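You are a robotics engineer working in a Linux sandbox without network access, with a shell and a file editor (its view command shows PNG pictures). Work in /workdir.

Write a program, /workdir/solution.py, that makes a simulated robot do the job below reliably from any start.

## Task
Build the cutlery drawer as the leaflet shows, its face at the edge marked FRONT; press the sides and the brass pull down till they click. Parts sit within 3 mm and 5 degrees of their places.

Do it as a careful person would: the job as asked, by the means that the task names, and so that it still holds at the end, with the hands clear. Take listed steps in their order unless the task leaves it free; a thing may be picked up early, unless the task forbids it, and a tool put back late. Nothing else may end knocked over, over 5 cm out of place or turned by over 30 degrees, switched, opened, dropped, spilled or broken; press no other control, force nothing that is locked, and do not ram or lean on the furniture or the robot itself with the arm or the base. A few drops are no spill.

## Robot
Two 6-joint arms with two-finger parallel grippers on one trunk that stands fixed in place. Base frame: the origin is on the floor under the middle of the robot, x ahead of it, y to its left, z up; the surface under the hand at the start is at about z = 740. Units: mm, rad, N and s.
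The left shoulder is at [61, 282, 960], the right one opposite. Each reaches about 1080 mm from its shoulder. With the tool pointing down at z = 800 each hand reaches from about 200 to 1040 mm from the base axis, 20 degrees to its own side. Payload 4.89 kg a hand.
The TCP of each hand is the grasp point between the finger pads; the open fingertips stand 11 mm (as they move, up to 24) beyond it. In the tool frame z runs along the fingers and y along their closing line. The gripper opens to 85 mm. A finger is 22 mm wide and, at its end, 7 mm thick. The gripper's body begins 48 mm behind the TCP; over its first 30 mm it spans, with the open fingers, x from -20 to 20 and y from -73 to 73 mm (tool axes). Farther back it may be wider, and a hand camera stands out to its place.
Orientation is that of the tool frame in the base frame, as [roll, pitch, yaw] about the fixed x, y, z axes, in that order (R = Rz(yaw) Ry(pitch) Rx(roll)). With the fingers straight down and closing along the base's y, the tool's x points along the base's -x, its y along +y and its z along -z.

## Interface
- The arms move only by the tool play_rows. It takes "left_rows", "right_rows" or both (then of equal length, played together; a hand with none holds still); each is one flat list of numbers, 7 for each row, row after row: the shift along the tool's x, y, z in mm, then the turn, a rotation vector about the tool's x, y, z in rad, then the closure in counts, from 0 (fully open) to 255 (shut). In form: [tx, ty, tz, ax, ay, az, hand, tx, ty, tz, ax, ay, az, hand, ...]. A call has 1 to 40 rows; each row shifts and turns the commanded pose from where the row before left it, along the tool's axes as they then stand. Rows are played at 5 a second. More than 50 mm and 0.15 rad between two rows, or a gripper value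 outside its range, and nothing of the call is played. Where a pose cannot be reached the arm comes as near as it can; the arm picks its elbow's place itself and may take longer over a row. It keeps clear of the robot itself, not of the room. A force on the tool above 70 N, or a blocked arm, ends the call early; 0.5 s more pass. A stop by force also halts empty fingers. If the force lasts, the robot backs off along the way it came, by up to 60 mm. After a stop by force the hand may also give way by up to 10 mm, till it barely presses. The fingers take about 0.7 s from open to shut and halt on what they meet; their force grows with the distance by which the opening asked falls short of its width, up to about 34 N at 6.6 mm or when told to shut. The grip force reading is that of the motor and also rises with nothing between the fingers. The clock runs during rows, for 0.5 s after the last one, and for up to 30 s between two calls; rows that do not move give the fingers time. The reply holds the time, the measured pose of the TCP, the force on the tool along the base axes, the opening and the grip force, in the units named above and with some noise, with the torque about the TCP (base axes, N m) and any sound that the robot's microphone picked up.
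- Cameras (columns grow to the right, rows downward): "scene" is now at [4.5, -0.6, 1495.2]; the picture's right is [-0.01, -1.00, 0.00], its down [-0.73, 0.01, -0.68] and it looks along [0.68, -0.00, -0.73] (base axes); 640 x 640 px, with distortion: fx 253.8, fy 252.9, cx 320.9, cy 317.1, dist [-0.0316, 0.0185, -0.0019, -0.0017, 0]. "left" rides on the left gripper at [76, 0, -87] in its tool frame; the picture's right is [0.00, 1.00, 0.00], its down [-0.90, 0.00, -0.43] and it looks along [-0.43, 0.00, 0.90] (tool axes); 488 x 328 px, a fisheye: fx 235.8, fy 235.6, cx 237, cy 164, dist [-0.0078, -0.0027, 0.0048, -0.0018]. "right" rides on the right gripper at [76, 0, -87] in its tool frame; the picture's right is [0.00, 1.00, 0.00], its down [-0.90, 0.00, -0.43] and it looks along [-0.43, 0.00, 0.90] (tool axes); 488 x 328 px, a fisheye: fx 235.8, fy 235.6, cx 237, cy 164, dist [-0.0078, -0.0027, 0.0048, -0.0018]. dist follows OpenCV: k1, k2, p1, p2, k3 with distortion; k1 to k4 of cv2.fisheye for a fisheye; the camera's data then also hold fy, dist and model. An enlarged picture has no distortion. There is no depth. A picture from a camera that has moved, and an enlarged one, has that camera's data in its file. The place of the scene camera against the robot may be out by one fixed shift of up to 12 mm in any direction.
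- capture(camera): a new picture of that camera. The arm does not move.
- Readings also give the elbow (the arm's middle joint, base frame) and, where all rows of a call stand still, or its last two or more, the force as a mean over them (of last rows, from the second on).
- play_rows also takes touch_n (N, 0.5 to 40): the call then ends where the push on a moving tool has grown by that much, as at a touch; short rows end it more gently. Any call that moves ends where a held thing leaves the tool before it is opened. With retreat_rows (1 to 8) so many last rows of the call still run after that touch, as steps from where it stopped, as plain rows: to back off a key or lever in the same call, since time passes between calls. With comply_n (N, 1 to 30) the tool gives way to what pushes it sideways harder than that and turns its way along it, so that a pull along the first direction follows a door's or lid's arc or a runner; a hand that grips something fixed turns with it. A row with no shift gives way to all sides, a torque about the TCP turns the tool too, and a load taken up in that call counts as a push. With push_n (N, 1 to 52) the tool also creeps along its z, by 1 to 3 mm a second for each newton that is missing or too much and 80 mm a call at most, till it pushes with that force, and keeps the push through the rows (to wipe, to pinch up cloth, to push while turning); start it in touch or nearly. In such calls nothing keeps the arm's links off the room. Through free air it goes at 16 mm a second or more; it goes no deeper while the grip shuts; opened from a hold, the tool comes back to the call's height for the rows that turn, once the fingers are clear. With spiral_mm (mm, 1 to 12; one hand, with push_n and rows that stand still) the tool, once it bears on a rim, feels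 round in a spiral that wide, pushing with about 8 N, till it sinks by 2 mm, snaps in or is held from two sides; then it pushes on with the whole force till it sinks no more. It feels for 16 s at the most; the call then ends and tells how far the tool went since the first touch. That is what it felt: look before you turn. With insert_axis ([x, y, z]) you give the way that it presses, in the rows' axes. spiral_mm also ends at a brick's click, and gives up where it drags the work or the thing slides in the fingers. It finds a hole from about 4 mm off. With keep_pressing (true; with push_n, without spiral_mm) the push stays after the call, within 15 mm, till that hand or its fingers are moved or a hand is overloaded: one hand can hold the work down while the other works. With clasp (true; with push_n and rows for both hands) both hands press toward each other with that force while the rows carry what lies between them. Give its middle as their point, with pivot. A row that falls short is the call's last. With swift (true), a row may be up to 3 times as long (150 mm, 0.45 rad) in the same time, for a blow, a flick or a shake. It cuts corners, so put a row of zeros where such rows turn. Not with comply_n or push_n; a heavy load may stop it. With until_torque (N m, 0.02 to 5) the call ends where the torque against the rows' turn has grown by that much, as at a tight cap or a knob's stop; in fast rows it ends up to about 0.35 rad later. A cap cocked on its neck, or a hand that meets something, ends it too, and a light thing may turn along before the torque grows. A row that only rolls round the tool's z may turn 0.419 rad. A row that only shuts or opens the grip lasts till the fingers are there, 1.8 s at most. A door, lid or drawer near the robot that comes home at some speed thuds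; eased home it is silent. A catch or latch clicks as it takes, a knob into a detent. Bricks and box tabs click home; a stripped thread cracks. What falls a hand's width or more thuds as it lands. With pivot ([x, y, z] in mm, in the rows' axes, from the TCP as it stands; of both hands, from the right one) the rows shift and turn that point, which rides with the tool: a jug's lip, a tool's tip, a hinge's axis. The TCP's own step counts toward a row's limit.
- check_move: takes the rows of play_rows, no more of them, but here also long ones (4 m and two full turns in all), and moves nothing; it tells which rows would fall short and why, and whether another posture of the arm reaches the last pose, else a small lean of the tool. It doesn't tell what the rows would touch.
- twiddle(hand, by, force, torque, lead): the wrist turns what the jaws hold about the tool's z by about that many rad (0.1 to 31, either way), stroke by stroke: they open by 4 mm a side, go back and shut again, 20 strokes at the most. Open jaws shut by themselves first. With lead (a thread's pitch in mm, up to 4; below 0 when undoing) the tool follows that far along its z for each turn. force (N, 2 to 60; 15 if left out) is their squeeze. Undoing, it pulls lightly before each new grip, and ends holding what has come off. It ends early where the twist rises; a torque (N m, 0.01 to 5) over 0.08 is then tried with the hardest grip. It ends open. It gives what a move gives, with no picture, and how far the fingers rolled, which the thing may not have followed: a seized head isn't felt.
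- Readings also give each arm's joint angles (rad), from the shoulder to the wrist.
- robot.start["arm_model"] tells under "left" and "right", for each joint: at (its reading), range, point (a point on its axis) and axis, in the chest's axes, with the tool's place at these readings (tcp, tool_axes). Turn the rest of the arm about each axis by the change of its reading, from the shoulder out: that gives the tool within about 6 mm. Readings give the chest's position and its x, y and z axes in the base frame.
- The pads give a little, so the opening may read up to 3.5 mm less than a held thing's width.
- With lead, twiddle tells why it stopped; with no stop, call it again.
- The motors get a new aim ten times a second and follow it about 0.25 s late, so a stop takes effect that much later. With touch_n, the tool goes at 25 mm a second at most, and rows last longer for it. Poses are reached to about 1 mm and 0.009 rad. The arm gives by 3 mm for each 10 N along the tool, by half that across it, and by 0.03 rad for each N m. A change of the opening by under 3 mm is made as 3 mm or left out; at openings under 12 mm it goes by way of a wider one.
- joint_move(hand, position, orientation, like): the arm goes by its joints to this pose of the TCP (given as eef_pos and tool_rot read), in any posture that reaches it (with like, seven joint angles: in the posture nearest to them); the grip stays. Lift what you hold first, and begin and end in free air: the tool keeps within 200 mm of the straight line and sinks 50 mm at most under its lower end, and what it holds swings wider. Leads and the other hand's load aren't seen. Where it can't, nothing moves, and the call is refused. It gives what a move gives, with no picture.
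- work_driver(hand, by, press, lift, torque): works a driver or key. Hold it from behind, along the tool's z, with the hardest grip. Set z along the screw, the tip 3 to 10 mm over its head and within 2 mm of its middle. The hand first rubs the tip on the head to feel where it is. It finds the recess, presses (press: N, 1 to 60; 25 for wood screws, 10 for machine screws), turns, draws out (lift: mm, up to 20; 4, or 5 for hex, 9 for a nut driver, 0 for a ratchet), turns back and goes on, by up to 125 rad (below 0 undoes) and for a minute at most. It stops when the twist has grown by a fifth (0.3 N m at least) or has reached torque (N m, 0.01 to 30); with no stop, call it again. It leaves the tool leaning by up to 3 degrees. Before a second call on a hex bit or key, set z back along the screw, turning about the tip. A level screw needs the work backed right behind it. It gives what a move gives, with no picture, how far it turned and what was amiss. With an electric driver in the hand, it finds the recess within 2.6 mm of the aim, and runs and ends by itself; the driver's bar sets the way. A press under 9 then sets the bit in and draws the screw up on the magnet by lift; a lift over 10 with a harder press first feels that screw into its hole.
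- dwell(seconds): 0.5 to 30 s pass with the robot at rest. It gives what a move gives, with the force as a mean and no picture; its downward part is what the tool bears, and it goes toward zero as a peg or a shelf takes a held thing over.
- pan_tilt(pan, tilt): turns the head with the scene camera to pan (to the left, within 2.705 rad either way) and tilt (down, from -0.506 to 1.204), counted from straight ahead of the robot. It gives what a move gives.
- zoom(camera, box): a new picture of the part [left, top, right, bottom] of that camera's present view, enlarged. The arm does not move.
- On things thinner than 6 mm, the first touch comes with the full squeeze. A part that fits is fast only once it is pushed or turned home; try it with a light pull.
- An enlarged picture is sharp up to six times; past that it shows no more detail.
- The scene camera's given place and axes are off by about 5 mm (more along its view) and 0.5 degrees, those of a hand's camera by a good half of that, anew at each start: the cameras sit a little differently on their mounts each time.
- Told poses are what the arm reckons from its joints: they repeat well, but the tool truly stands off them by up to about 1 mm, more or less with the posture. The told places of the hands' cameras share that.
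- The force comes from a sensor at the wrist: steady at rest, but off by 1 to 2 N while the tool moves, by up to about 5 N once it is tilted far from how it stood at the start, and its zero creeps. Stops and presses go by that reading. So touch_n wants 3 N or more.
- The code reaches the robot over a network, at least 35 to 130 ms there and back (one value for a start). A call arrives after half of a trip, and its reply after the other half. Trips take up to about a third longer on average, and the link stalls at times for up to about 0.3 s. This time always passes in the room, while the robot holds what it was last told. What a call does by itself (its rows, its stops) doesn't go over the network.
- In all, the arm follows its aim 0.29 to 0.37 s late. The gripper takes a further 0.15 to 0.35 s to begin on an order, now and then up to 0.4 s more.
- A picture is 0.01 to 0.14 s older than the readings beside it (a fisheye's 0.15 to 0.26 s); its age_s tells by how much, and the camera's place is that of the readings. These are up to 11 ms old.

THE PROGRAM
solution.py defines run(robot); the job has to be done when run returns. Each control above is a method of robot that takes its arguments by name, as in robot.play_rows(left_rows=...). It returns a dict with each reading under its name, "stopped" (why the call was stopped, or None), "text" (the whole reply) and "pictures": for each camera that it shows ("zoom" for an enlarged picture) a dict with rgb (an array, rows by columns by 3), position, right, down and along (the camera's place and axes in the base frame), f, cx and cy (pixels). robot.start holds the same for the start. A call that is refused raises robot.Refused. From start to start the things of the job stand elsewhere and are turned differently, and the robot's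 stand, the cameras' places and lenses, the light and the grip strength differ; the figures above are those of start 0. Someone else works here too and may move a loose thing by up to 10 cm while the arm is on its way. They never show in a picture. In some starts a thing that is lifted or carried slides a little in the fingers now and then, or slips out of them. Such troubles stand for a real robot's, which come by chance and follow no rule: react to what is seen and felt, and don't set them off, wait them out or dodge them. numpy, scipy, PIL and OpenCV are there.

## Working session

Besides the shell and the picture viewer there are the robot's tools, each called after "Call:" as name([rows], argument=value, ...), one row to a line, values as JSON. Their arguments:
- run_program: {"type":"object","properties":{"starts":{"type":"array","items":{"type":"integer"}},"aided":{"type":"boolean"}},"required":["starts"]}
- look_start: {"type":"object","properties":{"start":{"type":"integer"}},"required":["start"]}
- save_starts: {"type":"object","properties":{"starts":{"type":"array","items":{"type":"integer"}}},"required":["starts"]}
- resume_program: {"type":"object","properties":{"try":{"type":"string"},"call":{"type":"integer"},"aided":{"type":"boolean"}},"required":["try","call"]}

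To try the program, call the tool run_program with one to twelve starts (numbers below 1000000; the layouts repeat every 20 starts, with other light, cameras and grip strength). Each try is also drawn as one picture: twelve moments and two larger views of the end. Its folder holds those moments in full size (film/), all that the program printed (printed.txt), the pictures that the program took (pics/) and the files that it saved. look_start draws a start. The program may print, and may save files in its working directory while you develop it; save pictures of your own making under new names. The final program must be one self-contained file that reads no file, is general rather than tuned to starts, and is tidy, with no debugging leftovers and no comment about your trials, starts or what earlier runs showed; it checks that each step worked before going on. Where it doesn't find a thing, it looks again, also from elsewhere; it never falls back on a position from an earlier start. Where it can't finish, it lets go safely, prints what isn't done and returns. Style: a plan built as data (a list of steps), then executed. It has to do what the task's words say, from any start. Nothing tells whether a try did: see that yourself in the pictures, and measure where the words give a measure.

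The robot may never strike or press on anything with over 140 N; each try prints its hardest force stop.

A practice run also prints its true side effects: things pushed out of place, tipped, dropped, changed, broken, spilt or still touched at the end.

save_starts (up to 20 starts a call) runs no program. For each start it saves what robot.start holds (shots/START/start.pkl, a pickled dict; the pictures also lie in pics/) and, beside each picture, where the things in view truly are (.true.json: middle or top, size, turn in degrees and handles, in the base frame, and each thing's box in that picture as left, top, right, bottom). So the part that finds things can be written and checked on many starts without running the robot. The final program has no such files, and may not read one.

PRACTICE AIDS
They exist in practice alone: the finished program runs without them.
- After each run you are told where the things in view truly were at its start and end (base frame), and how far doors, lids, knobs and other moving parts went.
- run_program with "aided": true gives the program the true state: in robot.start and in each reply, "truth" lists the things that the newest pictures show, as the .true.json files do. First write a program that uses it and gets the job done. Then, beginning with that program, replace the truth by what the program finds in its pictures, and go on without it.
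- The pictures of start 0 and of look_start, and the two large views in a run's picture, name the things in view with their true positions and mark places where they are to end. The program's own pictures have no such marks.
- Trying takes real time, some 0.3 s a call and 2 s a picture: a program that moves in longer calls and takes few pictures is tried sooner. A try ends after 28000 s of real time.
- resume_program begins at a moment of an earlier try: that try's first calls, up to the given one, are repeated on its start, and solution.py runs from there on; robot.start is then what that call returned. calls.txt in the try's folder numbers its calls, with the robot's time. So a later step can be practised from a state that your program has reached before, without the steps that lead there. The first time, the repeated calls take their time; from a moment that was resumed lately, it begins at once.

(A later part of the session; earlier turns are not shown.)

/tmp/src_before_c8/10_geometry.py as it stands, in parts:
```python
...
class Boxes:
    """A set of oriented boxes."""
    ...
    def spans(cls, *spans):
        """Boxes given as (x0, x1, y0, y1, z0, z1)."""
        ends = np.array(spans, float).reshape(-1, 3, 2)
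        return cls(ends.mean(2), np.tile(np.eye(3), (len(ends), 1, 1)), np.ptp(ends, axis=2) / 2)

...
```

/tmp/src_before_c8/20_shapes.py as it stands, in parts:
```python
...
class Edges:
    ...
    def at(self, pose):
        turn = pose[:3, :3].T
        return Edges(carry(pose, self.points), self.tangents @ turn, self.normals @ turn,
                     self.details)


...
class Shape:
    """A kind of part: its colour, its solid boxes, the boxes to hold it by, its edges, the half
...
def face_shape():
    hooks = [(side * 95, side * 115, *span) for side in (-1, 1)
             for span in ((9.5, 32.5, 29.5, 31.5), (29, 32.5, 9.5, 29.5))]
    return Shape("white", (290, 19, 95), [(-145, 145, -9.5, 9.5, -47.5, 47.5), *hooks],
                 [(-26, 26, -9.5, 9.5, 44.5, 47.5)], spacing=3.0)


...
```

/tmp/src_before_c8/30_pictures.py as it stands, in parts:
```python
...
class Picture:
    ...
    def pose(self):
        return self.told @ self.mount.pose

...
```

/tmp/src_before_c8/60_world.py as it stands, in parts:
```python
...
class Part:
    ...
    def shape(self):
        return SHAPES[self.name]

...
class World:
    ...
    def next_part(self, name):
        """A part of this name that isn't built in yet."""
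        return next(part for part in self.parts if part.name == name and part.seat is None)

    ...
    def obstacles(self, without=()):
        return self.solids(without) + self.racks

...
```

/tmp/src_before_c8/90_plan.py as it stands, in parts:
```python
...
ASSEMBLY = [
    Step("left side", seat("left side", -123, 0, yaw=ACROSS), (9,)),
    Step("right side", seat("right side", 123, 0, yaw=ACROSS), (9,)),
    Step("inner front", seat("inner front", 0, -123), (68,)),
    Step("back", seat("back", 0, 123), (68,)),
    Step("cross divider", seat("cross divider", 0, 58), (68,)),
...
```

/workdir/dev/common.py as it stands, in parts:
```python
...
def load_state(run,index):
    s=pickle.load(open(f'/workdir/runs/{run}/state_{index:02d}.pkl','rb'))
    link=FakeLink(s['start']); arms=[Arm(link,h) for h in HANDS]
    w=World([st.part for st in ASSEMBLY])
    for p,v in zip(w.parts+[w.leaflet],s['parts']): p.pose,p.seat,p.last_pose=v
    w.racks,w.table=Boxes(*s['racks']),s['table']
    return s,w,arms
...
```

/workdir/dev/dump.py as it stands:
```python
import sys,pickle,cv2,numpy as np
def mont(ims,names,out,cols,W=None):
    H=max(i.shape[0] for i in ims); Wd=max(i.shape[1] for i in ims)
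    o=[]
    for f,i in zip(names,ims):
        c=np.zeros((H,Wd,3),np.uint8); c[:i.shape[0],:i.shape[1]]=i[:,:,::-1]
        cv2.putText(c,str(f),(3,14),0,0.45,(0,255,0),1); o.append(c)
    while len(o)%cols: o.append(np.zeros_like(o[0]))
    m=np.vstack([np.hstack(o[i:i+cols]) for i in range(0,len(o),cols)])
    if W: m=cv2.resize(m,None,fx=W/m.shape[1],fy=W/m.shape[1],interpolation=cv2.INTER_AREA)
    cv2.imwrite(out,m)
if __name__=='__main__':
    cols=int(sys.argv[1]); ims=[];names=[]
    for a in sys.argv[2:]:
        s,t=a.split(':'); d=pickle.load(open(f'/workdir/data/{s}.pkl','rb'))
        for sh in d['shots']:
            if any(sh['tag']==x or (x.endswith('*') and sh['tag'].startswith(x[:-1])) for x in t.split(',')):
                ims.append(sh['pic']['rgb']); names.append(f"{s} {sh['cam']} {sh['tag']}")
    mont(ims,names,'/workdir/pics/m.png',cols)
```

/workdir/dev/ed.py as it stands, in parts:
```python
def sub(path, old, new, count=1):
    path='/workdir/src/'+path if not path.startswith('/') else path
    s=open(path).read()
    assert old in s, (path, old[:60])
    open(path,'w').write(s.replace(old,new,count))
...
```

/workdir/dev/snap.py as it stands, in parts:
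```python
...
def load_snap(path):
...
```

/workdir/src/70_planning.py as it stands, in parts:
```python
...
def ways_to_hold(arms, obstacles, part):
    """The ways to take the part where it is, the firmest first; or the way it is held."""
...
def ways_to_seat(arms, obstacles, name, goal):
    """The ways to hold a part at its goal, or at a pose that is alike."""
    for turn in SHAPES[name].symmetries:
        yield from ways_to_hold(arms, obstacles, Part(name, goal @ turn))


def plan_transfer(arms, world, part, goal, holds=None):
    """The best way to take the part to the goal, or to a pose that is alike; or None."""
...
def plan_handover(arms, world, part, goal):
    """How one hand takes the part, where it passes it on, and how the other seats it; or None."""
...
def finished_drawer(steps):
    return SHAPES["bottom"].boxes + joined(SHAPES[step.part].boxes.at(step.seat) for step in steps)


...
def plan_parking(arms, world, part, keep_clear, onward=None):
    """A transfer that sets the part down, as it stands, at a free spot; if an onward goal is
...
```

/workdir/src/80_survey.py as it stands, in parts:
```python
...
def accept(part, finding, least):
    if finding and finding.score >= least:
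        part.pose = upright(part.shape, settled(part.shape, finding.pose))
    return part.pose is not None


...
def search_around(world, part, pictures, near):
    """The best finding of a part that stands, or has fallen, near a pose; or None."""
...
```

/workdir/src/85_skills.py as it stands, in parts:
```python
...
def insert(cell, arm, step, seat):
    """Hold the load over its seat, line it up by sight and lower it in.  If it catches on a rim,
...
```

```bash
cd /workdir && cat dev/hooks.py dev/hooks2.py dev/x_pull.py dev/snap.py dev/build.sh dev/final.sh dev/brief.sh dev/lg.sh; ls runs/023_start142; tail -40 runs/023_start142/log.txt | cut -c1-220
```

```text
# ---- development hooks (never part of the final program) ----
import time, pickle, traceback
np.set_printoptions(precision=2, suppress=True, linewidth=200)
K6 = np.array([1, 1, 1, 1e3, 1e3, 1e3])
NAMES={'drawer bottom':'bottom','drawer back':'back','drawer face':'face','top till':'till','left drawer side':'left side','right drawer side':'right side','edge pull':'pull'}
LOG = open("log.txt", "w")
def log(*a):
    print(*a, file=LOG, flush=True)
def true_parts(truth):
    out=[]
    for t in truth:
        n=NAMES.get(t['name'],t['name'])
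        if n not in SHAPES: continue
        P=shift(*t['centre'])@spin(Z,np.radians(t['yaw']))
        if 'side' in n: P=P@spin(Z,np.pi/2)@shift(z=4.5)
        if n=='face': P=P@shift(y=-11.5,z=0.5)
        if n=='cross divider' and t.get('tilt',0)>60: P=P@spin(X,np.pi/2)
        out.append((n,P,t))
    return out
def err(part, truth):
    es=[difference(part.pose@S,P) for n,P,t in true_parts(truth) if n==part.name for S in (part.shape.symmetries if part.name!='bottom' else [np.eye(4)])]
    return min(es,key=lambda e:np.linalg.norm(e[:3])+50*np.linalg.norm(e[3:])) if es else None
# ---- tracing ----
CELL = []
def _truth(): return CELL[0].link.readings.get('truth') or []
def _now(): return '%.0f' % CELL[0].link.readings['time_s']
CALLS=[0]
_call = Link.call
def _call2(self, control, **a):
    CALLS[0] += 1
    r = _call(self, control, **a)
    h = r['text'].partition('heard:')[2].strip()
    if h or (r['stopped'] and 'as was asked' not in r['stopped']): log('   call', CALLS[0], control, '|', (r['stopped'] or '')[:90], '| heard', h)
    return r
Link.call = _call2
_init = Cell.__init__
def _init2(self, *a):
    _init(self, *a); CELL.append(self)
Cell.__init__ = _init2
SHOTS = []
_pic = Cell.picture
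def _pic2(self, data, camera):
    p = _pic(self, data, camera); p.data, p.cam, p.n = data, camera, CALLS[0]; return p
Cell.picture = _pic2
def trace(name, after=None):
    f = globals()[name]
    @__import__('functools').wraps(f)
    def g(*a, **k):
        log(f'[{_now()}s #{CALLS[0]} cpu{time.process_time():.0f}]', name, *[getattr(x, 'name', None) or getattr(x, 'part', None) or getattr(x, 'side', '') for x in a if not isinstance(x,(Cell,World))])
        r = f(*a, **k)
        if after: after(r, *a)
        return r
    globals()[name] = g
def _e(part):
    e = err(part, _truth()) if part.pose is not None else None
    return None if e is None else (e * K6).round(1)
def _snap(tag, world, part, pictures):
    pickle.dump(dict(tag=tag, part=world.parts.index(part), last=part.last_pose, truth=_truth(), pics=[(p.data, p.cam, p.mount.pose, (p.arms.centres, p.arms.axes, p.arms.halves)) for p in pictures],
        parts=[(p.name, p.pose, p.seat) for p in world.parts + [world.leaflet]], racks=(world.racks.centres, world.racks.axes, world.racks.halves), table=world.table, tools=[a.pose for a in CELL[0].arms]), open(f'snap_{CALLS[0]:03d}_{tag}.pkl', 'wb'))
_confirm = confirm
def confirm(world, part, pictures, earlier=()):
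    b = part.pose; _snap('confirm', world, part, [*earlier, *pictures])
    _confirm(world, part, pictures, earlier)
    log('   confirm', (difference(part.pose, b) * K6).round(1), 'err', _e(part))
_mp = measure_part
def measure_part(world, part, pictures, pivot, spread, starts, drawer):
    b = part.pose; _snap('measure', world, part, pictures)
    r = _mp(world, part, pictures, pivot, spread, starts, drawer)
    e = err(world.bottom, _truth())
    log('   part %.2f' % r, (difference(part.pose, b) * K6).round(1), 'err', _e(part), *(['drawer', (difference(world.bottom.pose, LASTB[0]) * K6).round(1)[[0,1,5]], 'err', None if e is None else e[:3].round(1)] if drawer else []))
    return r
_sa = search_around
def search_around(world, part, pictures, near):
    keep, part.last_pose = part.last_pose, near; _snap('find', world, part, pictures); part.last_pose = keep
    r = _sa(world, part, pictures, near)
    if r: log('   at', r.pose[:3,3], 'up', r.pose[2,:3], 'err', _e(Part(part.name, r.pose)))
    return r
LASTB=[None]
_md = measure_drawer
def measure_drawer(world, pictures, *a):
    LASTB[0] = world.bottom.pose
    return _md(world, pictures, *a)
for _n in ('survey', 'prepare', 'build_in', 'find', 'look_for', 'pick', 'set_down', 'insert', 'press', 'inspect', 'drag', 'hand_over', 'get_clear', 'park', 'secure'):
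    if _n in globals(): trace(_n)
def _state(cell):
    w = cell.world
    return dict(parts=[(p.pose, p.seat, p.last_pose) for p in w.parts + [w.leaflet]], racks=(w.racks.centres, w.racks.axes, w.racks.halves), table=w.table,
        mounts={k: m.pose for k, m in cell.mounts.items()}, closures=[a.closure for a in cell.arms], aims=[a.aim for a in cell.arms], start=START[0])
START = []
_persist = persist
def persist(cell, action, *a):
    index = next((i for i, p in enumerate(PLAN) if p[1] is action and p[2:] == a), len(PLAN))
    log(f'STEP {index} #{CALLS[0]}', a[0].part if a else '')
    pickle.dump(dict(_state(cell), index=index, calls=CALLS[0]), open(f'state_{index:02d}.pkl', 'wb'))
    return _persist(cell, action, *a)
PLAN = [(n, globals()[f.__name__], *a) for n, f, *a in PLAN]
RESUME, STOP_AT = None, None
_run0 = run
def _run(robot):
    if not RESUME:
        START.append({k: v for k, v in robot.start.items() if k != 'truth'})
        return _run0(robot)
    s = pickle.load(open(f'/workdir/runs/{RESUME[0]}/state_{RESUME[1]:02d}.pkl', 'rb')); START.append(s['start'])
    now = dict(robot.start); robot.start = {**s['start'], **now, 'pictures': s['start']['pictures'], 'arm_model': s['start']['arm_model']}
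    cell = Cell(robot, [st.part for st in ASSEMBLY]); w = cell.world; CALLS[0] = s['calls']
    for p, v in zip(w.parts + [w.leaflet], s['parts']): p.pose, p.seat, p.last_pose = v
    w.racks, w.table = Boxes(*s['racks']), s['table']
    for k, m in cell.mounts.items(): m.pose = m.prior = s['mounts'][k]
    cell.link.latched = sum(bool(p.shape.catches) for p in w.built)
    for a, c, aim in zip(cell.arms, s['closures'], s['aims']): a.closure, a.aim = c, aim
    for _, action, *a in PLAN[s['index']:STOP_AT]:
        if persist(cell, action, *a): break
def run(robot):
    try:
        _run(robot)
    except Exception:
        log(traceback.format_exc()); print('EXC', traceback.format_exc()[-300:])
    log('end', _now(), CALLS[0], 'cpu', time.process_time())
RESUME=('016_start50',13); STOP_AT=14
_ch=click_home
def click_home(cell,parts):
    r=_ch(cell,parts)
    press(cell,parts[0],(0,9),FIRM); press(cell,parts[0],(0,7),FIRM)
    for p in parts[1:]:
        if p.shape.catches: press(cell,p,(100,0),FIRM); press(cell,p,(0,0),FIRM)
    return r
exec(open('/workdir/dev/common.py').read())
def load_snap(path):
    if not path.startswith('/'):
        r,n=path.split(':'); path=glob.glob(f'/workdir/runs/{r}/snap_{int(n):03d}_*.pkl')[0]
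    d=pickle.load(open(path,'rb'))
    w=World([s.part for s in ASSEMBLY])
    for p,(n,pose,seat_) in zip(w.parts+[w.leaflet],d['parts']): p.name,p.pose,p.seat=n,pose,seat_
    w.racks=Boxes(*d['racks']); w.table=d['table']
    pics=[]
    for data,c,m,a in d['pics']:
        p=Picture(data,Estimate(m,SCENE_DRIFT),Boxes(*a)); p.cam=c; p.drifts=c=='scene'; pics.append(p)
    return d,w,w.parts[d['part']],pics
def overlay(w,part,p,up=1,drawer=True):
    S=[Sighting(p,part.shape,Estimate(part.pose,RESTING),w.solids(without=[part]).grown(.5))] if part.pose is not None else []
    if drawer: S.append(Sighting(p,w.drawer(),Estimate(w.bottom.pose,RESTING),w.solids(without=w.built).grown(3)))
    return draw(S,up)
#!/bin/bash
# usage: build.sh [extra files appended]
cd /workdir; cat src/[0-9]*.py "$@" > solution.py; python3 -m py_compile solution.py
#!/bin/bash
cd /workdir; cat src/[0-9]*.py | grep -v '^ *log(' | sed -e :a -e '/^\n*$/{$d;N;ba' -e '}' > solution.py; python3 -m py_compile solution.py
#!/bin/bash
# usage: brief.sh run_folder...  : one line a step
cd /workdir/runs
for r in "$@"; do echo "== $r $(tail -1 $r/log.txt | cut -c1-30)"; awk '/^STEP/{printf "| %s%s ", substr($4,1,2), substr($5,1,1)} /^   short/{printf "%s ",$2} /heard (snap|click)/{printf "snap "} /heard thud/{printf "THUD "} /SETBACK/{sub("SETBACK ","");printf "<%s> ",$0} /\] (find|hand_over|drag|set_down|press) /{printf "%s ",$4} /Traceback/{printf "EXC "} /force on the tool|blocked/{printf "FORCE "} END{print ""}' $r/log.txt | cut -c1-900; done
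#!/bin/bash
# usage: lg.sh run step_index [lines]
awk "/^STEP $2 /{f=1} f" /workdir/runs/$1/log.txt | sed -E 's/np.float64//g; s/ +/ /g; s/\[ /[/g; s/-0\. /0 /g; s/ 0\. / 0 /g; s/ cpu[0-9]+//' | cut -c1-170 | head -${3:-40}
calls.txt
film
film.png
log.txt
pics
printed.txt
snap_038_find.pkl
snap_042_find.pkl
snap_051_confirm.pkl
snap_053_confirm.pkl
snap_060_measure.pkl
snap_063_measure.pkl
snap_079_measure.pkl
snap_086_confirm.pkl
snap_088_confirm.pkl
snap_096_measure.pkl
snap_099_measure.pkl
snap_115_measure.pkl
snap_119_confirm.pkl
snap_121_confirm.pkl
snap_130_measure.pkl
snap_135_measure.pkl
snap_146_measure.pkl
snap_150_measure.pkl
snap_161_measure.pkl
snap_165_confirm.pkl
snap_167_confirm.pkl
snap_176_measure.pkl
snap_180_measure.pkl
snap_189_measure.pkl
snap_193_measure.pkl
snap_203_measure.pkl
snap_206_confirm.pkl
snap_208_confirm.pkl
snap_218_find.pkl
snap_221_confirm.pkl
snap_223_confirm.pkl
snap_230_measure.pkl
snap_233_confirm.pkl
snap_236_confirm.pkl
snap_247_measure.pkl
snap_251_measure.pkl
snap_261_measure.pkl
snap_265_measure.pkl
snap_275_measure.pkl
snap_280_confirm.pkl
snap_282_confirm.pkl
snap_290_measure.pkl
snap_293_measure.pkl
snap_306_measure.pkl
snap_309_confirm.pkl
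snap_311_confirm.pkl
snap_318_measure.pkl
snap_321_measure.pkl
snap_334_measure.pkl
snap_337_confirm.pkl
snap_339_confirm.pkl
snap_346_measure.pkl
snap_349_measure.pkl
snap_362_measure.pkl
snap_365_confirm.pkl
snap_368_confirm.pkl
snap_376_measure.pkl
snap_380_measure.pkl
snap_394_measure.pkl
snap_397_confirm.pkl
snap_400_confirm.pkl
snap_408_measure.pkl
snap_413_measure.pkl
snap_428_measure.pkl
snap_434_confirm.pkl
snap_436_confirm.pkl
snap_446_find.pkl
snap_450_find.pkl
snap_459_find.pkl
snap_463_find.pkl
snap_473_find.pkl
snap_477_find.pkl
snap_487_find.pkl
snap_491_find.pkl
snap_501_find.pkl
snap_505_find.pkl
snap_515_find.pkl
solution.py
state_00.pkl
state_01.pkl
state_02.pkl
state_03.pkl
state_04.pkl
state_05.pkl
state_06.pkl
state_07.pkl
state_08.pkl
state_09.pkl
state_10.pkl
state_11.pkl
state_12.pkl
state_16.pkl
[773s #487 cpu162] look_for face 
   found [(np.float64(0.78), 319), (np.float64(0.14), -155), (np.float64(0.78), 323)]
   at [ 562.46 -376.95  763.09] up [ 0.14  0.99 -0.09] err None
[782s #491 cpu168] park face
[782s #491 cpu170] park face
SETBACK no hand can take the face to its seat
[782s #491 cpu170] get_clear
[782s #491 cpu170] get_clear
[794s #493 cpu170] build_in face
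   drawer 0.66
[798s #496 cpu171] find face
[798s #496 cpu171] look_for face 
   found [(np.float64(0.78), 324), (np.float64(0.14), -148), (np.float64(0.79), 328)]
   at [ 562.45 -377.13  763.17] up [ 0.14  0.99 -0.09] err None
[802s #501 cpu176] park face
[802s #501 cpu178] park face
SETBACK no hand can take the face to its seat
[802s #501 cpu178] get_clear
[802s #501 cpu178] build_in face
[802s #501 cpu178] find face
[802s #501 cpu178] look_for face 
   found [(np.float64(0.77), 313), (np.float64(0.17), -114), (np.float64(0.78), 318)]
   at [ 562.56 -377.04  763.18] up [ 0.15  0.99 -0.09] err None
[811s #505 cpu184] park face
[811s #505 cpu186] park face
SETBACK no hand can take the face to its seat
[811s #505 cpu186] get_clear
[811s #505 cpu186] get_clear
[822s #507 cpu186] build_in face
   drawer 0.66
[827s #510 cpu186] find face
[827s #510 cpu186] look_for face 
   found [(np.float64(0.78), 323), (np.float64(0.15), -146), (np.float64(0.79), 325)]
   at [ 562.55 -377.29  762.93] up [ 0.14  0.99 -0.09] err None
[830s #515 cpu192] park face
[830s #515 cpu194] park face
SETBACK no hand can take the face to its seat
STEP 16 #515 
[830s #515 cpu194] get_clear
end 842 517 cpu 193.750861135
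```

```bash
cd /workdir && ls runs/023_start142/pics | tail -12; ls runs/023_start142/film; bash dev/lg.sh 023_start142 12 22; cat dev/common.py | head -60
```

```text
550_zoom.json
550_zoom.png
551_zoom.json
551_zoom.png
556_right.json
556_right.png
559_right.json
559_right.png
560_zoom.json
560_zoom.png
561_zoom.json
561_zoom.png
00_0s.png
01_27s.png
02_75s.png
03_122s.png
04_158s.png
05_203s.png
06_252s.png
07_315s.png
08_415s.png
09_570s.png
10_708s.png
11_842s.png
STEP 12 #428 face
[662s #428] build_in face
[662s #428] pick face
 scores ((0.79), (0.79))
 confirm [-1.2 0.7 0 0. 0 -1.4] err None
 scores ((0.8), (0.77))
 confirm [0 -0.1 0 0 0 0.2] err None
transfer right 2.963167000556358
[682s #440] insert right face 
 call 441 play_rows | stopped in row 12 (right hand): the held thing left the tool; the commanded pose is now th | heard 
SETBACK the face slipped out of the right hand
[685s #441] get_clear
[685s #441] build_in face
[685s #441] find face
[685s #441] look_for face 
 found [((0.06), -160), ((0.15), -142), ((0.76), 337)]
 at [562.41 -376.9 763.02] up [0.14 0.99 -0.07] err None
[688s #446] park face
[688s #446] park face
SETBACK no hand can take the face to its seat
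[688s #446] get_clear
[688s #446] build_in face
import sys,pickle,glob,time,cv2,numpy as np
sys.path.insert(0,'/workdir/dev')
for f in sorted(glob.glob('/workdir/src/[0-9]*.py')): exec(compile(open(f).read(),f,'exec'))
from dump import mont
def log(*a): pass
NAMES={'drawer bottom':'bottom','drawer back':'back','drawer face':'face','top till':'till','left drawer side':'left side','right drawer side':'right side','edge pull':'pull'}
def true_parts(truth):
    out=[]
    for t in truth:
        n=NAMES.get(t['name'],t['name'])
        if n not in SHAPES: continue
        P=shift(*t['centre'])@spin(Z,np.radians(t['yaw']))
        if 'side' in n: P=P@spin(Z,np.pi/2)@shift(z=4.5)
        if n=='face': P=P@shift(y=-11.5,z=0.5)
        if n.endswith('divider'): P[2,3]=round(P[2,3]-0.5)+0.5 if abs(P[2,3]-746)>1 else P[2,3]
        if n.endswith('divider') and abs(t['foot_top_z'][1]-t['foot_top_z'][0]-45)<0.6: P[2,3]=t['foot_top_z'][0]+22.5
        if n=='cross divider' and t.get('tilt',0)>60: P=P@spin(X,np.pi/2)
        out.append((n,P,t))
    return out
def load(s): return pickle.load(open(f'/workdir/data/{s}.pkl','rb'))
def draw(sightings,up=1,img=None):
    pic=sightings[0].picture
    im=cv2.resize(np.ascontiguousarray(pic.rgb),None,fx=up,fy=up,interpolation=cv2.INTER_CUBIC) if img is None else img
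    for s in sightings:
        e,sup=s.support()
        for p,v in zip(s.picture.project(e.points),sup):
            cv2.circle(im,tuple(np.round(((p+0.5)*up-0.5)*16).astype(int)),12,(int(255*(1-v)),int(255*v),0),-1,cv2.LINE_AA,4)
    return im
def sumboxes(l):
    o=Boxes()
    for b in l: o=o+b
    return o
def pics_of(d,mounts):
    out=[]
    for sh in d['shots']:
        g=sumboxes([gripper_boxes(85).grown(1).at(sh['tools'][h]) for h in HANDS])
        p=Picture(sh['pic'],mounts[sh['cam']],g); p.tag=sh['tag']; p.cam=sh['cam']; out.append(p)
    return out
def new_mounts():
    m={h:Estimate(np.eye(4),[1.8,1.8,4.5,.004,.004,.004]) for h in HANDS}
    m['scene']=Estimate(np.eye(4),[10,10,12,.01,.01,.01]); return m
def calibrated(s):
    d=load(s); m=new_mounts(); pics=pics_of(d,m); parts=true_parts(d['truth'])
    B=[P for n,P,t in parts if n=='bottom'][0]
    others=sumboxes([SHAPES[n].boxes.grown(3).at(P) for n,P,t in parts if n!='bottom'])
    e=Estimate(B,[10,10,0.3,.001,.001,.05])
    S=[Sighting(p,SHAPES['bottom'],e,others) for p in pics if p.tag.startswith('bottom')]
    fit(S,[e,m['left'],m['right']],(8,4,2,1))
    S=[Sighting(p,SHAPES['bottom'],e,others) for p in pics if p.tag.startswith('tile')]
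    fit(S,[m['scene']],(30,15,8,4,2,1))
    parts=[(n,e.pose if n=='bottom' else P,t) for n,P,t in parts]
    return d,m,pics,parts
K6=np.array([1,1,1,1e3,1e3,1e3])
np.set_printoptions(precision=2,suppress=True,linewidth=200)
class FakeLink:
    def __init__(s,start): s.readings=dict(start)
def true_world(s):
    d=load(s); link=FakeLink(d['start']); arms=[Arm(link,h) for h in HANDS]
    w=World([st.part for st in ASSEMBLY])
    for n,P,t in true_parts(d['truth']):
```

View /workdir/runs/023_start142/pics/559_right.png

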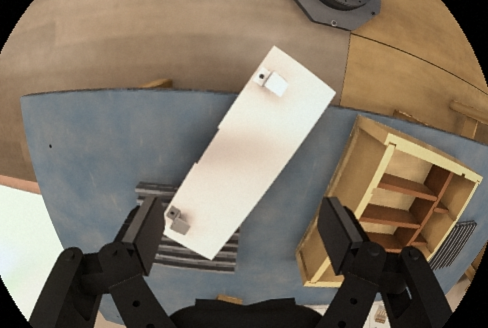

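```bash
cd /workdir && sed -n 60,100p dev/common.py; cat dev/t_find.py
```

```text
    for n,P,t in true_parts(d['truth']):
        p=[p for p in w.parts if p.name==n and p.pose is None][0]; p.pose=P
    X0,Y0=[p.pose[:2,3]-(0,220) for p in w.parts if p.name=='right side'][0]
    w.leaflet.pose=shift(X0+192,Y0+55,TABLE+6)@spin(Z,-np.pi/2)@spin(X,-0.62)@shift(z=152.5)
    import os
    if os.path.exists('/workdir/data/leaf.pkl'): w.leaflet.pose=pickle.load(open('/workdir/data/leaf.pkl','rb'))[s]
    w.racks=Boxes.spans((X0-66,X0+66,Y0+205,Y0+431,740,762),(X0-150,X0+24,Y0-366,Y0-234,740,762))
    w.table=np.array([[X0-275,Y0-650],[X0+450,Y0+650]])
    return d,arms,w
def load_state(run,index):
    s=pickle.load(open(f'/workdir/runs/{run}/state_{index:02d}.pkl','rb'))
    link=FakeLink(s['start']); arms=[Arm(link,h) for h in HANDS]
    w=World([st.part for st in ASSEMBLY])
    for p,v in zip(w.parts+[w.leaflet],s['parts']): p.pose,p.seat,p.last_pose=v
    w.racks,w.table=Boxes(*s['racks']),s['table']
    return s,w,arms
def show_world(w):
    for p in w.parts:
        print(f'{p.name:14s}', None if p.pose is None else (p.pose[:3,3].round(1), 'up',p.pose[2,:3].round(2), 'yaw', round(np.degrees(heading(p.pose)),1)), 'built' if p.seat is not None else '')
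# replay search_around on find-snaps
exec(open('/workdir/dev/snap.py').read())
rows=[]
def log(*a): print(*[str(x).replace('np.float64','') for x in a])
for a in sys.argv[1:]:
    d,w,part,pics=load_snap(a); t=time.time()
    f=search_around(w,part,pics,d['last'])
    print(a,part.name,f and (round(f.score,2),f.pose[:3,3].round(0),'up',f.pose[2,:3].round(2)),round(time.time()-t,1))
    part.pose=f.pose if f else None; row=[]
    for p in pics[-3:]:
        im=np.ascontiguousarray(p.rgb); up=500/im.shape[0]
        row.append(overlay(w,part,p,up,drawer=False) if f else cv2.resize(im,None,fx=up,fy=up,interpolation=cv2.INTER_AREA))
    row=np.hstack(row); rows.append(np.pad(row,((0,0),(0,max(0,2000-row.shape[1])),(0,0)))[:,:2000])
cv2.imwrite('/workdir/pics/v.png',np.vstack(rows)[...,::-1])
```

```bash
cd /workdir && export OMP_NUM_THREADS=1 OPENBLAS_NUM_THREADS=1 && cat dev/ed.py && python3 - <<'E'
import sys; sys.path.insert(0,'dev')
from ed import *
sub('20_shapes.py','''    return Shape("white", (290, 19, 95), [(-145, 145, -9.5, 9.5, -47.5, 47.5), *hooks],
                 [(-26, 26, -9.5, 9.5, 44.5, 47.5)], spacing=3.0)
''','''    shape = Shape("white", (290, 19, 95), [(-145, 145, -9.5, 9.5, -47.5, 47.5), *hooks],
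                  [(-26, 26, -9.5, 9.5, 44.5, 47.5)], spacing=3.0)
    shape.holds += Boxes.spans(*((x - 10, x + 10, 9.5, 32.5, 9.5, 31.5) for x in (-105, 105)))
    return shape
''')
E
cat > dev/t_face.py <<'E'
exec(open('/workdir/dev/snap.py').read())
s,w,arms=load_state('023_start142',12)
d,w2,part,pics=load_snap('023_start142:446')
f=search_around(w2,part,pics,d['last'])
p=w.next_part('face'); p.pose=None; accept(p,f,0.5); print(p.pose)
goal=w.bottom.pose@ASSEMBLY[10].seat
ob=w.obstacles(without=[p])
H=list(ways_to_hold(arms,ob,p)); print(len(H))
for h in H[:6]: print(h.arm.side,h.grasp.width,h.grasp.opening,round(h.cost,1),h.grasp.tool[:3,3],h.grasp.tool[:3,2])
t=time.time(); print('transfer',plan_transfer(arms,w,p,goal),time.time()-t)
t=time.time(); print('park',plan_parking(arms,w,p,finished_drawer(ASSEMBLY).at(w.bottom.pose),goal),time.time()-t)
t=time.time(); r=plan_handover(arms,w,p,goal); print(time.time()-t)
if r:
    g,m,k=r
    for h in (g,k): print(h.arm.side,h.grasp.width,h.grasp.tool[:3,3],h.grasp.tool[:3,2],h.grasp.tool[:3,1])
    print(m)
S=list(ways_to_seat(arms,ob,'face',goal)); print(len(S), sum(h.grasp.width!=19 for h in S))
E
python3 dev/t_face.py
```

```text
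def sub(path, old, new, count=1):
    path='/workdir/src/'+path if not path.startswith('/') else path
    s=open(path).read()
    assert old in s, (path, old[:60])
    open(path,'w').write(s.replace(old,new,count))
def between(path, first, last, new):
    """replace from the text `first` up to (not including) the text `last` (None = end)"""
    path='/workdir/src/'+path if not path.startswith('/') else path
    s=open(path).read(); a=s.index(first); b=s.index(last,a+1) if last else len(s)
    open(path,'w').write(s[:a]+new+s[b:])
[[   0.86   -0.16   -0.48  562.41]
 [  -0.48    0.01   -0.88 -376.9 ]
 [   0.14    0.99   -0.07  773.62]
 [   0.      0.      0.      1.  ]]
404
left 22.0 40 1.0 [-105.     35.32   20.5 ] [ 0. -1.  0.]
left 22.0 40 1.0 [-105.     35.32   20.5 ] [ 0. -1.  0.]
right 22.0 40 2.2 [105.    35.32  20.5 ] [ 0. -1.  0.]
right 22.0 40 1.0 [105.    35.32  20.5 ] [ 0. -1.  0.]
left 22.0 40 1.6 [-105.     39.32   20.5 ] [ 0. -1.  0.]
left 22.0 40 1.6 [-105.     39.32   20.5 ] [ 0. -1.  0.]
transfer None 0.3626132011413574
park None 15.470718622207642
1.5220470428466797
left 22.0 [-105.     35.32   20.5 ] [ 0. -1.  0.] [0. 0. 1.]
right 19.0 [ 0.    0.   57.92] [ 0.  0. -1.] [0. 1. 0.]
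[[  0.8    0.02   0.6  592.  ]
 [  0.55   0.39  -0.74   0.  ]
 [ -0.26   0.92   0.3  880.  ]
 [  0.     0.     0.     1.  ]]
704 0
```

```bash
cd /workdir/runs && grep -l "face slipped" */log.txt | while read f; do echo $f; grep -A8 "face slipped" $f | grep "   at " | head -2; done; echo; grep -h "slipped out" 0[12]*/log.txt | sed -E 's/SETBACK the (.*) slipped.*/\1/' | sort | uniq -c; ls -d 0[12]*/ | wc -l; grep -h "^STEP 12" 0[12]*/log.txt | wc -l
```

```text
022_start128/log.txt
   at [ 903.02 -370.86  788.14] up [-0. -0.  1.] err None
023_start142/log.txt
   at [ 562.41 -376.9   763.02] up [ 0.14  0.99 -0.07] err None

      5 cross divider
      2 face
      2 left side
      1 long divider
      3 pull
      8 right side
      4 short divider
      6 till
88
43
```

```bash
cd /workdir && export OMP_NUM_THREADS=1 OPENBLAS_NUM_THREADS=1 && grep -n "settled(" src/*.py dev/*.py | cut -c1-150; cat src/40_search.py
```

```text
src/60_world.py:60:def settled(shape, pose):
src/80_survey.py:52:        part.pose = upright(part.shape, settled(part.shape, finding.pose))
src/80_survey.py:296:    starts = (before, CLOSE), (settled(part.shape, squared(before)), STANDING)
src/80_survey.py:306:    part.pose = nearest_alike(part.shape, settled(part.shape, finding.pose), before)
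dev/t_conf.py:5:def settled(shape, pose):
dev/t_conf.py:18:    for pose,spread in ((b,CLOSE),(squared(b),RESTING),(settled(part.shape,b),(6,6,0.05,.002,.002,.06))):
# ---------------------------------------------------------------------------------------------
# The search for a shape whose pose is not known
# ---------------------------------------------------------------------------------------------

RESTING = (6.0, 6.0, 0.7, 0.004, 0.004, 0.06)
LEANING = (8.0, 8.0, 10.0, 0.12, 0.12, 0.08)
FAR_REACHES = (10.0, 5.0, 2.5, 1.2, 0.8)
LOOKALIKES = {"inner front": "back", "back": "inner front",
              "left side": "right side", "right side": "left side"}


class Scan:
    """Rates many poses of a shape at once against one picture.  The rest is the shape's pose
    but for its place on the table and its turn about the upright."""

    def __init__(self, picture, depths, shape, rest):
        self.picture, self.depths, self.rest = picture, depths, rest
        self.random = np.random.default_rng(0)
        self.coloured = picture.colours[shape.colour]
        edges, up = shape.edges, rest[2, :3]
        open_above = ~shape.boxes.grown(-1.2).hide(2000 * up, edges.points + 1.5 * up)
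        upper = ((unit(edges.normals) @ up).max(1) > 0.4) & open_above
        self.level_edges = edges[upper & (np.abs(edges.tangents @ up) < 0.2)].at(rest)
        self.probes = (edges[self.random.choice(np.flatnonzero(upper), 56)]
                       + edges[self.random.choice(np.flatnonzero(~upper), 32)])
        self.weights = np.r_[np.ones(56), np.full(32, 0.6)]

    def guesses(self, region):
        """Poses that lay one of the shape's upper edges on an edge of the right colour."""
        picture = self.picture
        pixels, across, _ = picture.ridges
        columns, rows = pixels.T
        patches = cv2.erode(np.uint8(self.coloured), np.ones((3, 3), np.uint8))
        tops = picture.on_level(pixels, self.level_edges.points[:, 2].max())
        wanted = ((cv2.dilate(patches, np.ones((7, 7), np.uint8))[rows, columns] > 0)
                  & (np.linalg.norm(tops - picture.eye, axis=1) < self.depths[rows, columns])
                  & within(region, tops))
        count = min(4 * wanted.sum(), 3000)
        if count < 100:
            return np.zeros((0, 4, 4))
        chosen = self.random.choice(np.flatnonzero(wanted), count)
        edges = self.level_edges[self.random.integers(len(self.level_edges.points), size=count)]
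        along = across[chosen] @ [[0, 1], [-1, 0]] * self.random.choice((-1, 1), (count, 1))
        first = picture.on_level(pixels[chosen], edges.points[:, 2:])
        ways = picture.on_level(pixels[chosen] + along, edges.points[:, 2:]) - first
        yaws = np.arctan2(*ways.T[1::-1]) - np.arctan2(*edges.tangents.T[1::-1])
        turns = Rotation.from_rotvec(yaws[:, None] * Z).as_matrix()
        poses = np.tile(self.rest, (count, 1, 1))
        poses[:, :3, :3] = turns @ self.rest[:3, :3]
        poses[:, :2, 3] = (first - (turns @ edges.points[..., None])[..., 0])[:, :2]
        return poses[np.argsort(-self.rate(poses, 6.0, slice(0, 72, 4)))[:400]]

    def rate(self, poses, tolerance, which=slice(None)):
        """How well each pose agrees with the picture's edges and colours, from 0 to 1."""
        picture, probes, weights = self.picture, self.probes[which], self.weights[which]
        turns, places = poses[:, :3, :3].transpose(0, 2, 1), poses[:, None, :3, 3]
        eyes = ((picture.eye - places) @ poses[:, :3, :3])[:, 0]
        planes = probes.normals @ probes.points[..., None]
        facing = ((probes.normals @ eyes.T).T > planes.T).any(1)
        points = probes.points @ turns + places
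        pixels = picture.project(points)
        along = picture.project(points + probes.tangents @ turns) - pixels
        inner = picture.project((probes.points - 2 * unit(probes.normals).sum(1)) @ turns + places)
        shown = picture.shows(pixels) & picture.shows(inner)
        at, inside = (tuple(np.moveaxis(np.rint(p[..., ::-1]).astype(int) * shown[..., None], 2, 0))
                      for p in (pixels, inner))
        shown &= np.linalg.norm(points - picture.eye, axis=2) < self.depths[at]
        direction = np.rint(np.arctan2(along[..., 0], -along[..., 1]) * 8 / np.pi).astype(int) % 8
        misses = picture.ridges[2][(direction, *at)] / (1 + tolerance * picture.scale(places))
        values = np.maximum(1 - 0.7 * misses, 0.3) * (0.2 + 0.8 * self.coloured[inside])
        return (np.where(shown, values, 0.35) * facing) @ weights / (facing @ weights + 1e-6)

    def climb(self, poses, spread, tries=32):
        """Improve each pose by trying smaller and smaller random changes."""
        for size in (1.0, 0.6, 0.4, 0.2):
            changes = self.random.normal(size=(len(poses), tries, 6)) * size * np.array(spread)
            changes *= self.random.random(changes.shape) < 0.6
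            changes[:, 0] = 0
            trials = np.repeat(poses, tries, 0)
            turns = Rotation.from_rotvec(changes[..., 3:].reshape(-1, 3)).as_matrix()
            trials[:, :3, :3] = turns @ trials[:, :3, :3]
            trials[:, :3, 3] += changes[..., :3].reshape(-1, 3)
            rates = self.rate(trials, 1 + 5 * size).reshape(-1, tries)
            poses = trials[np.arange(len(poses)) * tries + rates.argmax(1)]
        return poses, rates.max(1)


def distinct(poses, rates, count, apart):
    """The best rated poses that differ from each other."""
    marks = np.concatenate([poses[:, :3, 3], 40 * poses[:, :3, :3].reshape(-1, 9)], 1)
    rates, chosen = rates.copy(), []
    while len(chosen) < count and rates.max(initial=0) > 0:
        chosen.append(rates.argmax())
        rates[np.linalg.norm(marks - marks[chosen[-1]], axis=1) < apart] = 0
    return poses[chosen]


def has_room(shape, pose, known):
    """Whether the shape keeps out of the known boxes, but for a corner that may have moved one."""
    inside = np.mgrid[-0.9:0.9:9j, -0.4:0.4:2j, -0.7:0.7:3j].reshape(3, -1).T * shape.half
    return shape.boxes.at(pose).gap(known) > -7 or known.contain(carry(pose, inside)).mean() < 0.1


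def candidates(pictures, shape, rests, spread, known, region, count):
    """The likeliest poses of the shape in a region of the table."""
    found, ratings = [np.zeros((0, 4, 4))], [np.zeros(0)]
    for picture in pictures:
        depths = picture.depths(known)
        for rest in rests:
            scan = Scan(picture, depths, shape, rest)
            poses = scan.guesses(region)
            rates = scan.rate(poses, 5.0)
            poses = distinct(poses, rates * (rates > 0.42), 8, 12)
            if len(poses):
                poses, rates = scan.climb(poses, spread)
                found.append(poses)
                ratings.append(rates * (rates > 0.42) * within(region, poses[:, :3, 3])
                               * [has_room(shape, pose, known) for pose in poses])
    return distinct(np.concatenate(found), np.concatenate(ratings), count, 8)


@dataclass
class Finding:
    """A fitted pose.  The score tells what share of the shape the pictures bear out, the merit
    how much that is in all, and the evidence how much its details speak for it rather than for
    a like one."""
    pose: np.ndarray
    score: float
    merit: float
    evidence: float


def judge(pictures, shape, pose, known):
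    borne_out, total, evidence = 0.0, 12.0, 0.0
    for picture in pictures:
        edges, support = Sighting(picture, shape, Estimate(pose, RESTING), known).support()
        inner = picture.project(edges.points - 2 * unit(edges.normals).sum(1))
        columns, rows = np.clip(inner.astype(int), 0, picture.size - 1).T
        coloured = picture.colours[shape.colour][rows, columns]
        weights = (np.where((unit(edges.normals)[..., 2] > 0.4).any(1), 1.0, 0.35)
                   * np.minimum(picture.scale(edges.points), 1) ** 2)
        borne_out += weights @ (support * (0.5 + 0.5 * coloured))
        total += weights.sum()
        evidence += (weights * (support - 0.45))[edges.details].sum()
    return Finding(pose, borne_out / total, borne_out - 0.33 * total, evidence)


def likeliest(findings):
    """Of the findings that fit about equally well, the one that explains the most; or None."""
    findings = list(filter(None, findings))
    least = max((finding.score for finding in findings), default=0) - 0.1
    return max((finding for finding in findings if finding.score > least),
               key=lambda finding: finding.merit, default=None)


def refine(pictures, shape, pose, spread, known, reaches=(3.0, 1.5, 0.8), mounts=()):
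    estimate = Estimate(pose, spread)
    sightings = [Sighting(picture, shape, estimate, known) for picture in pictures]
    fit(sightings, [estimate, *mounts], reaches)
    return judge(pictures, shape, estimate.pose, known)


def turned_about(pose):
    """The other poses that give a part the same outline, but for those that turn it upside down."""
    return [pose @ HALF_TURN[axis] for axis in ("z" if pose[2, 2] > 0.9 else "xyz")]


def identify(name, poses, pictures, spread, known, rivals):
    """The best of the poses at which the pictures show this part rather than one of its rivals."""
    shape, findings = SHAPES[name], []
    for pose in poses:
        fitted = refine(pictures, shape, pose, spread, known)
        if spread is LEANING:
            fitted = likeliest([fitted, refine(pictures, shape, pose, spread, known, FAR_REACHES)])
        ways = [fitted, *(judge(pictures, shape, way, known) for way in turned_about(fitted.pose))]
        best = max(ways, key=lambda finding: finding.evidence)
        if best is not fitted:
            best = refine(pictures, shape, best.pose, spread, known, (1.5, 0.8))
        others = [judge(pictures, SHAPES[rival], way.pose, known).evidence
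                  for rival in rivals for way in ways]
        if has_room(shape, best.pose, known) and best.evidence >= max(others, default=-np.inf):
            findings.append(best)
    return likeliest(findings)
```

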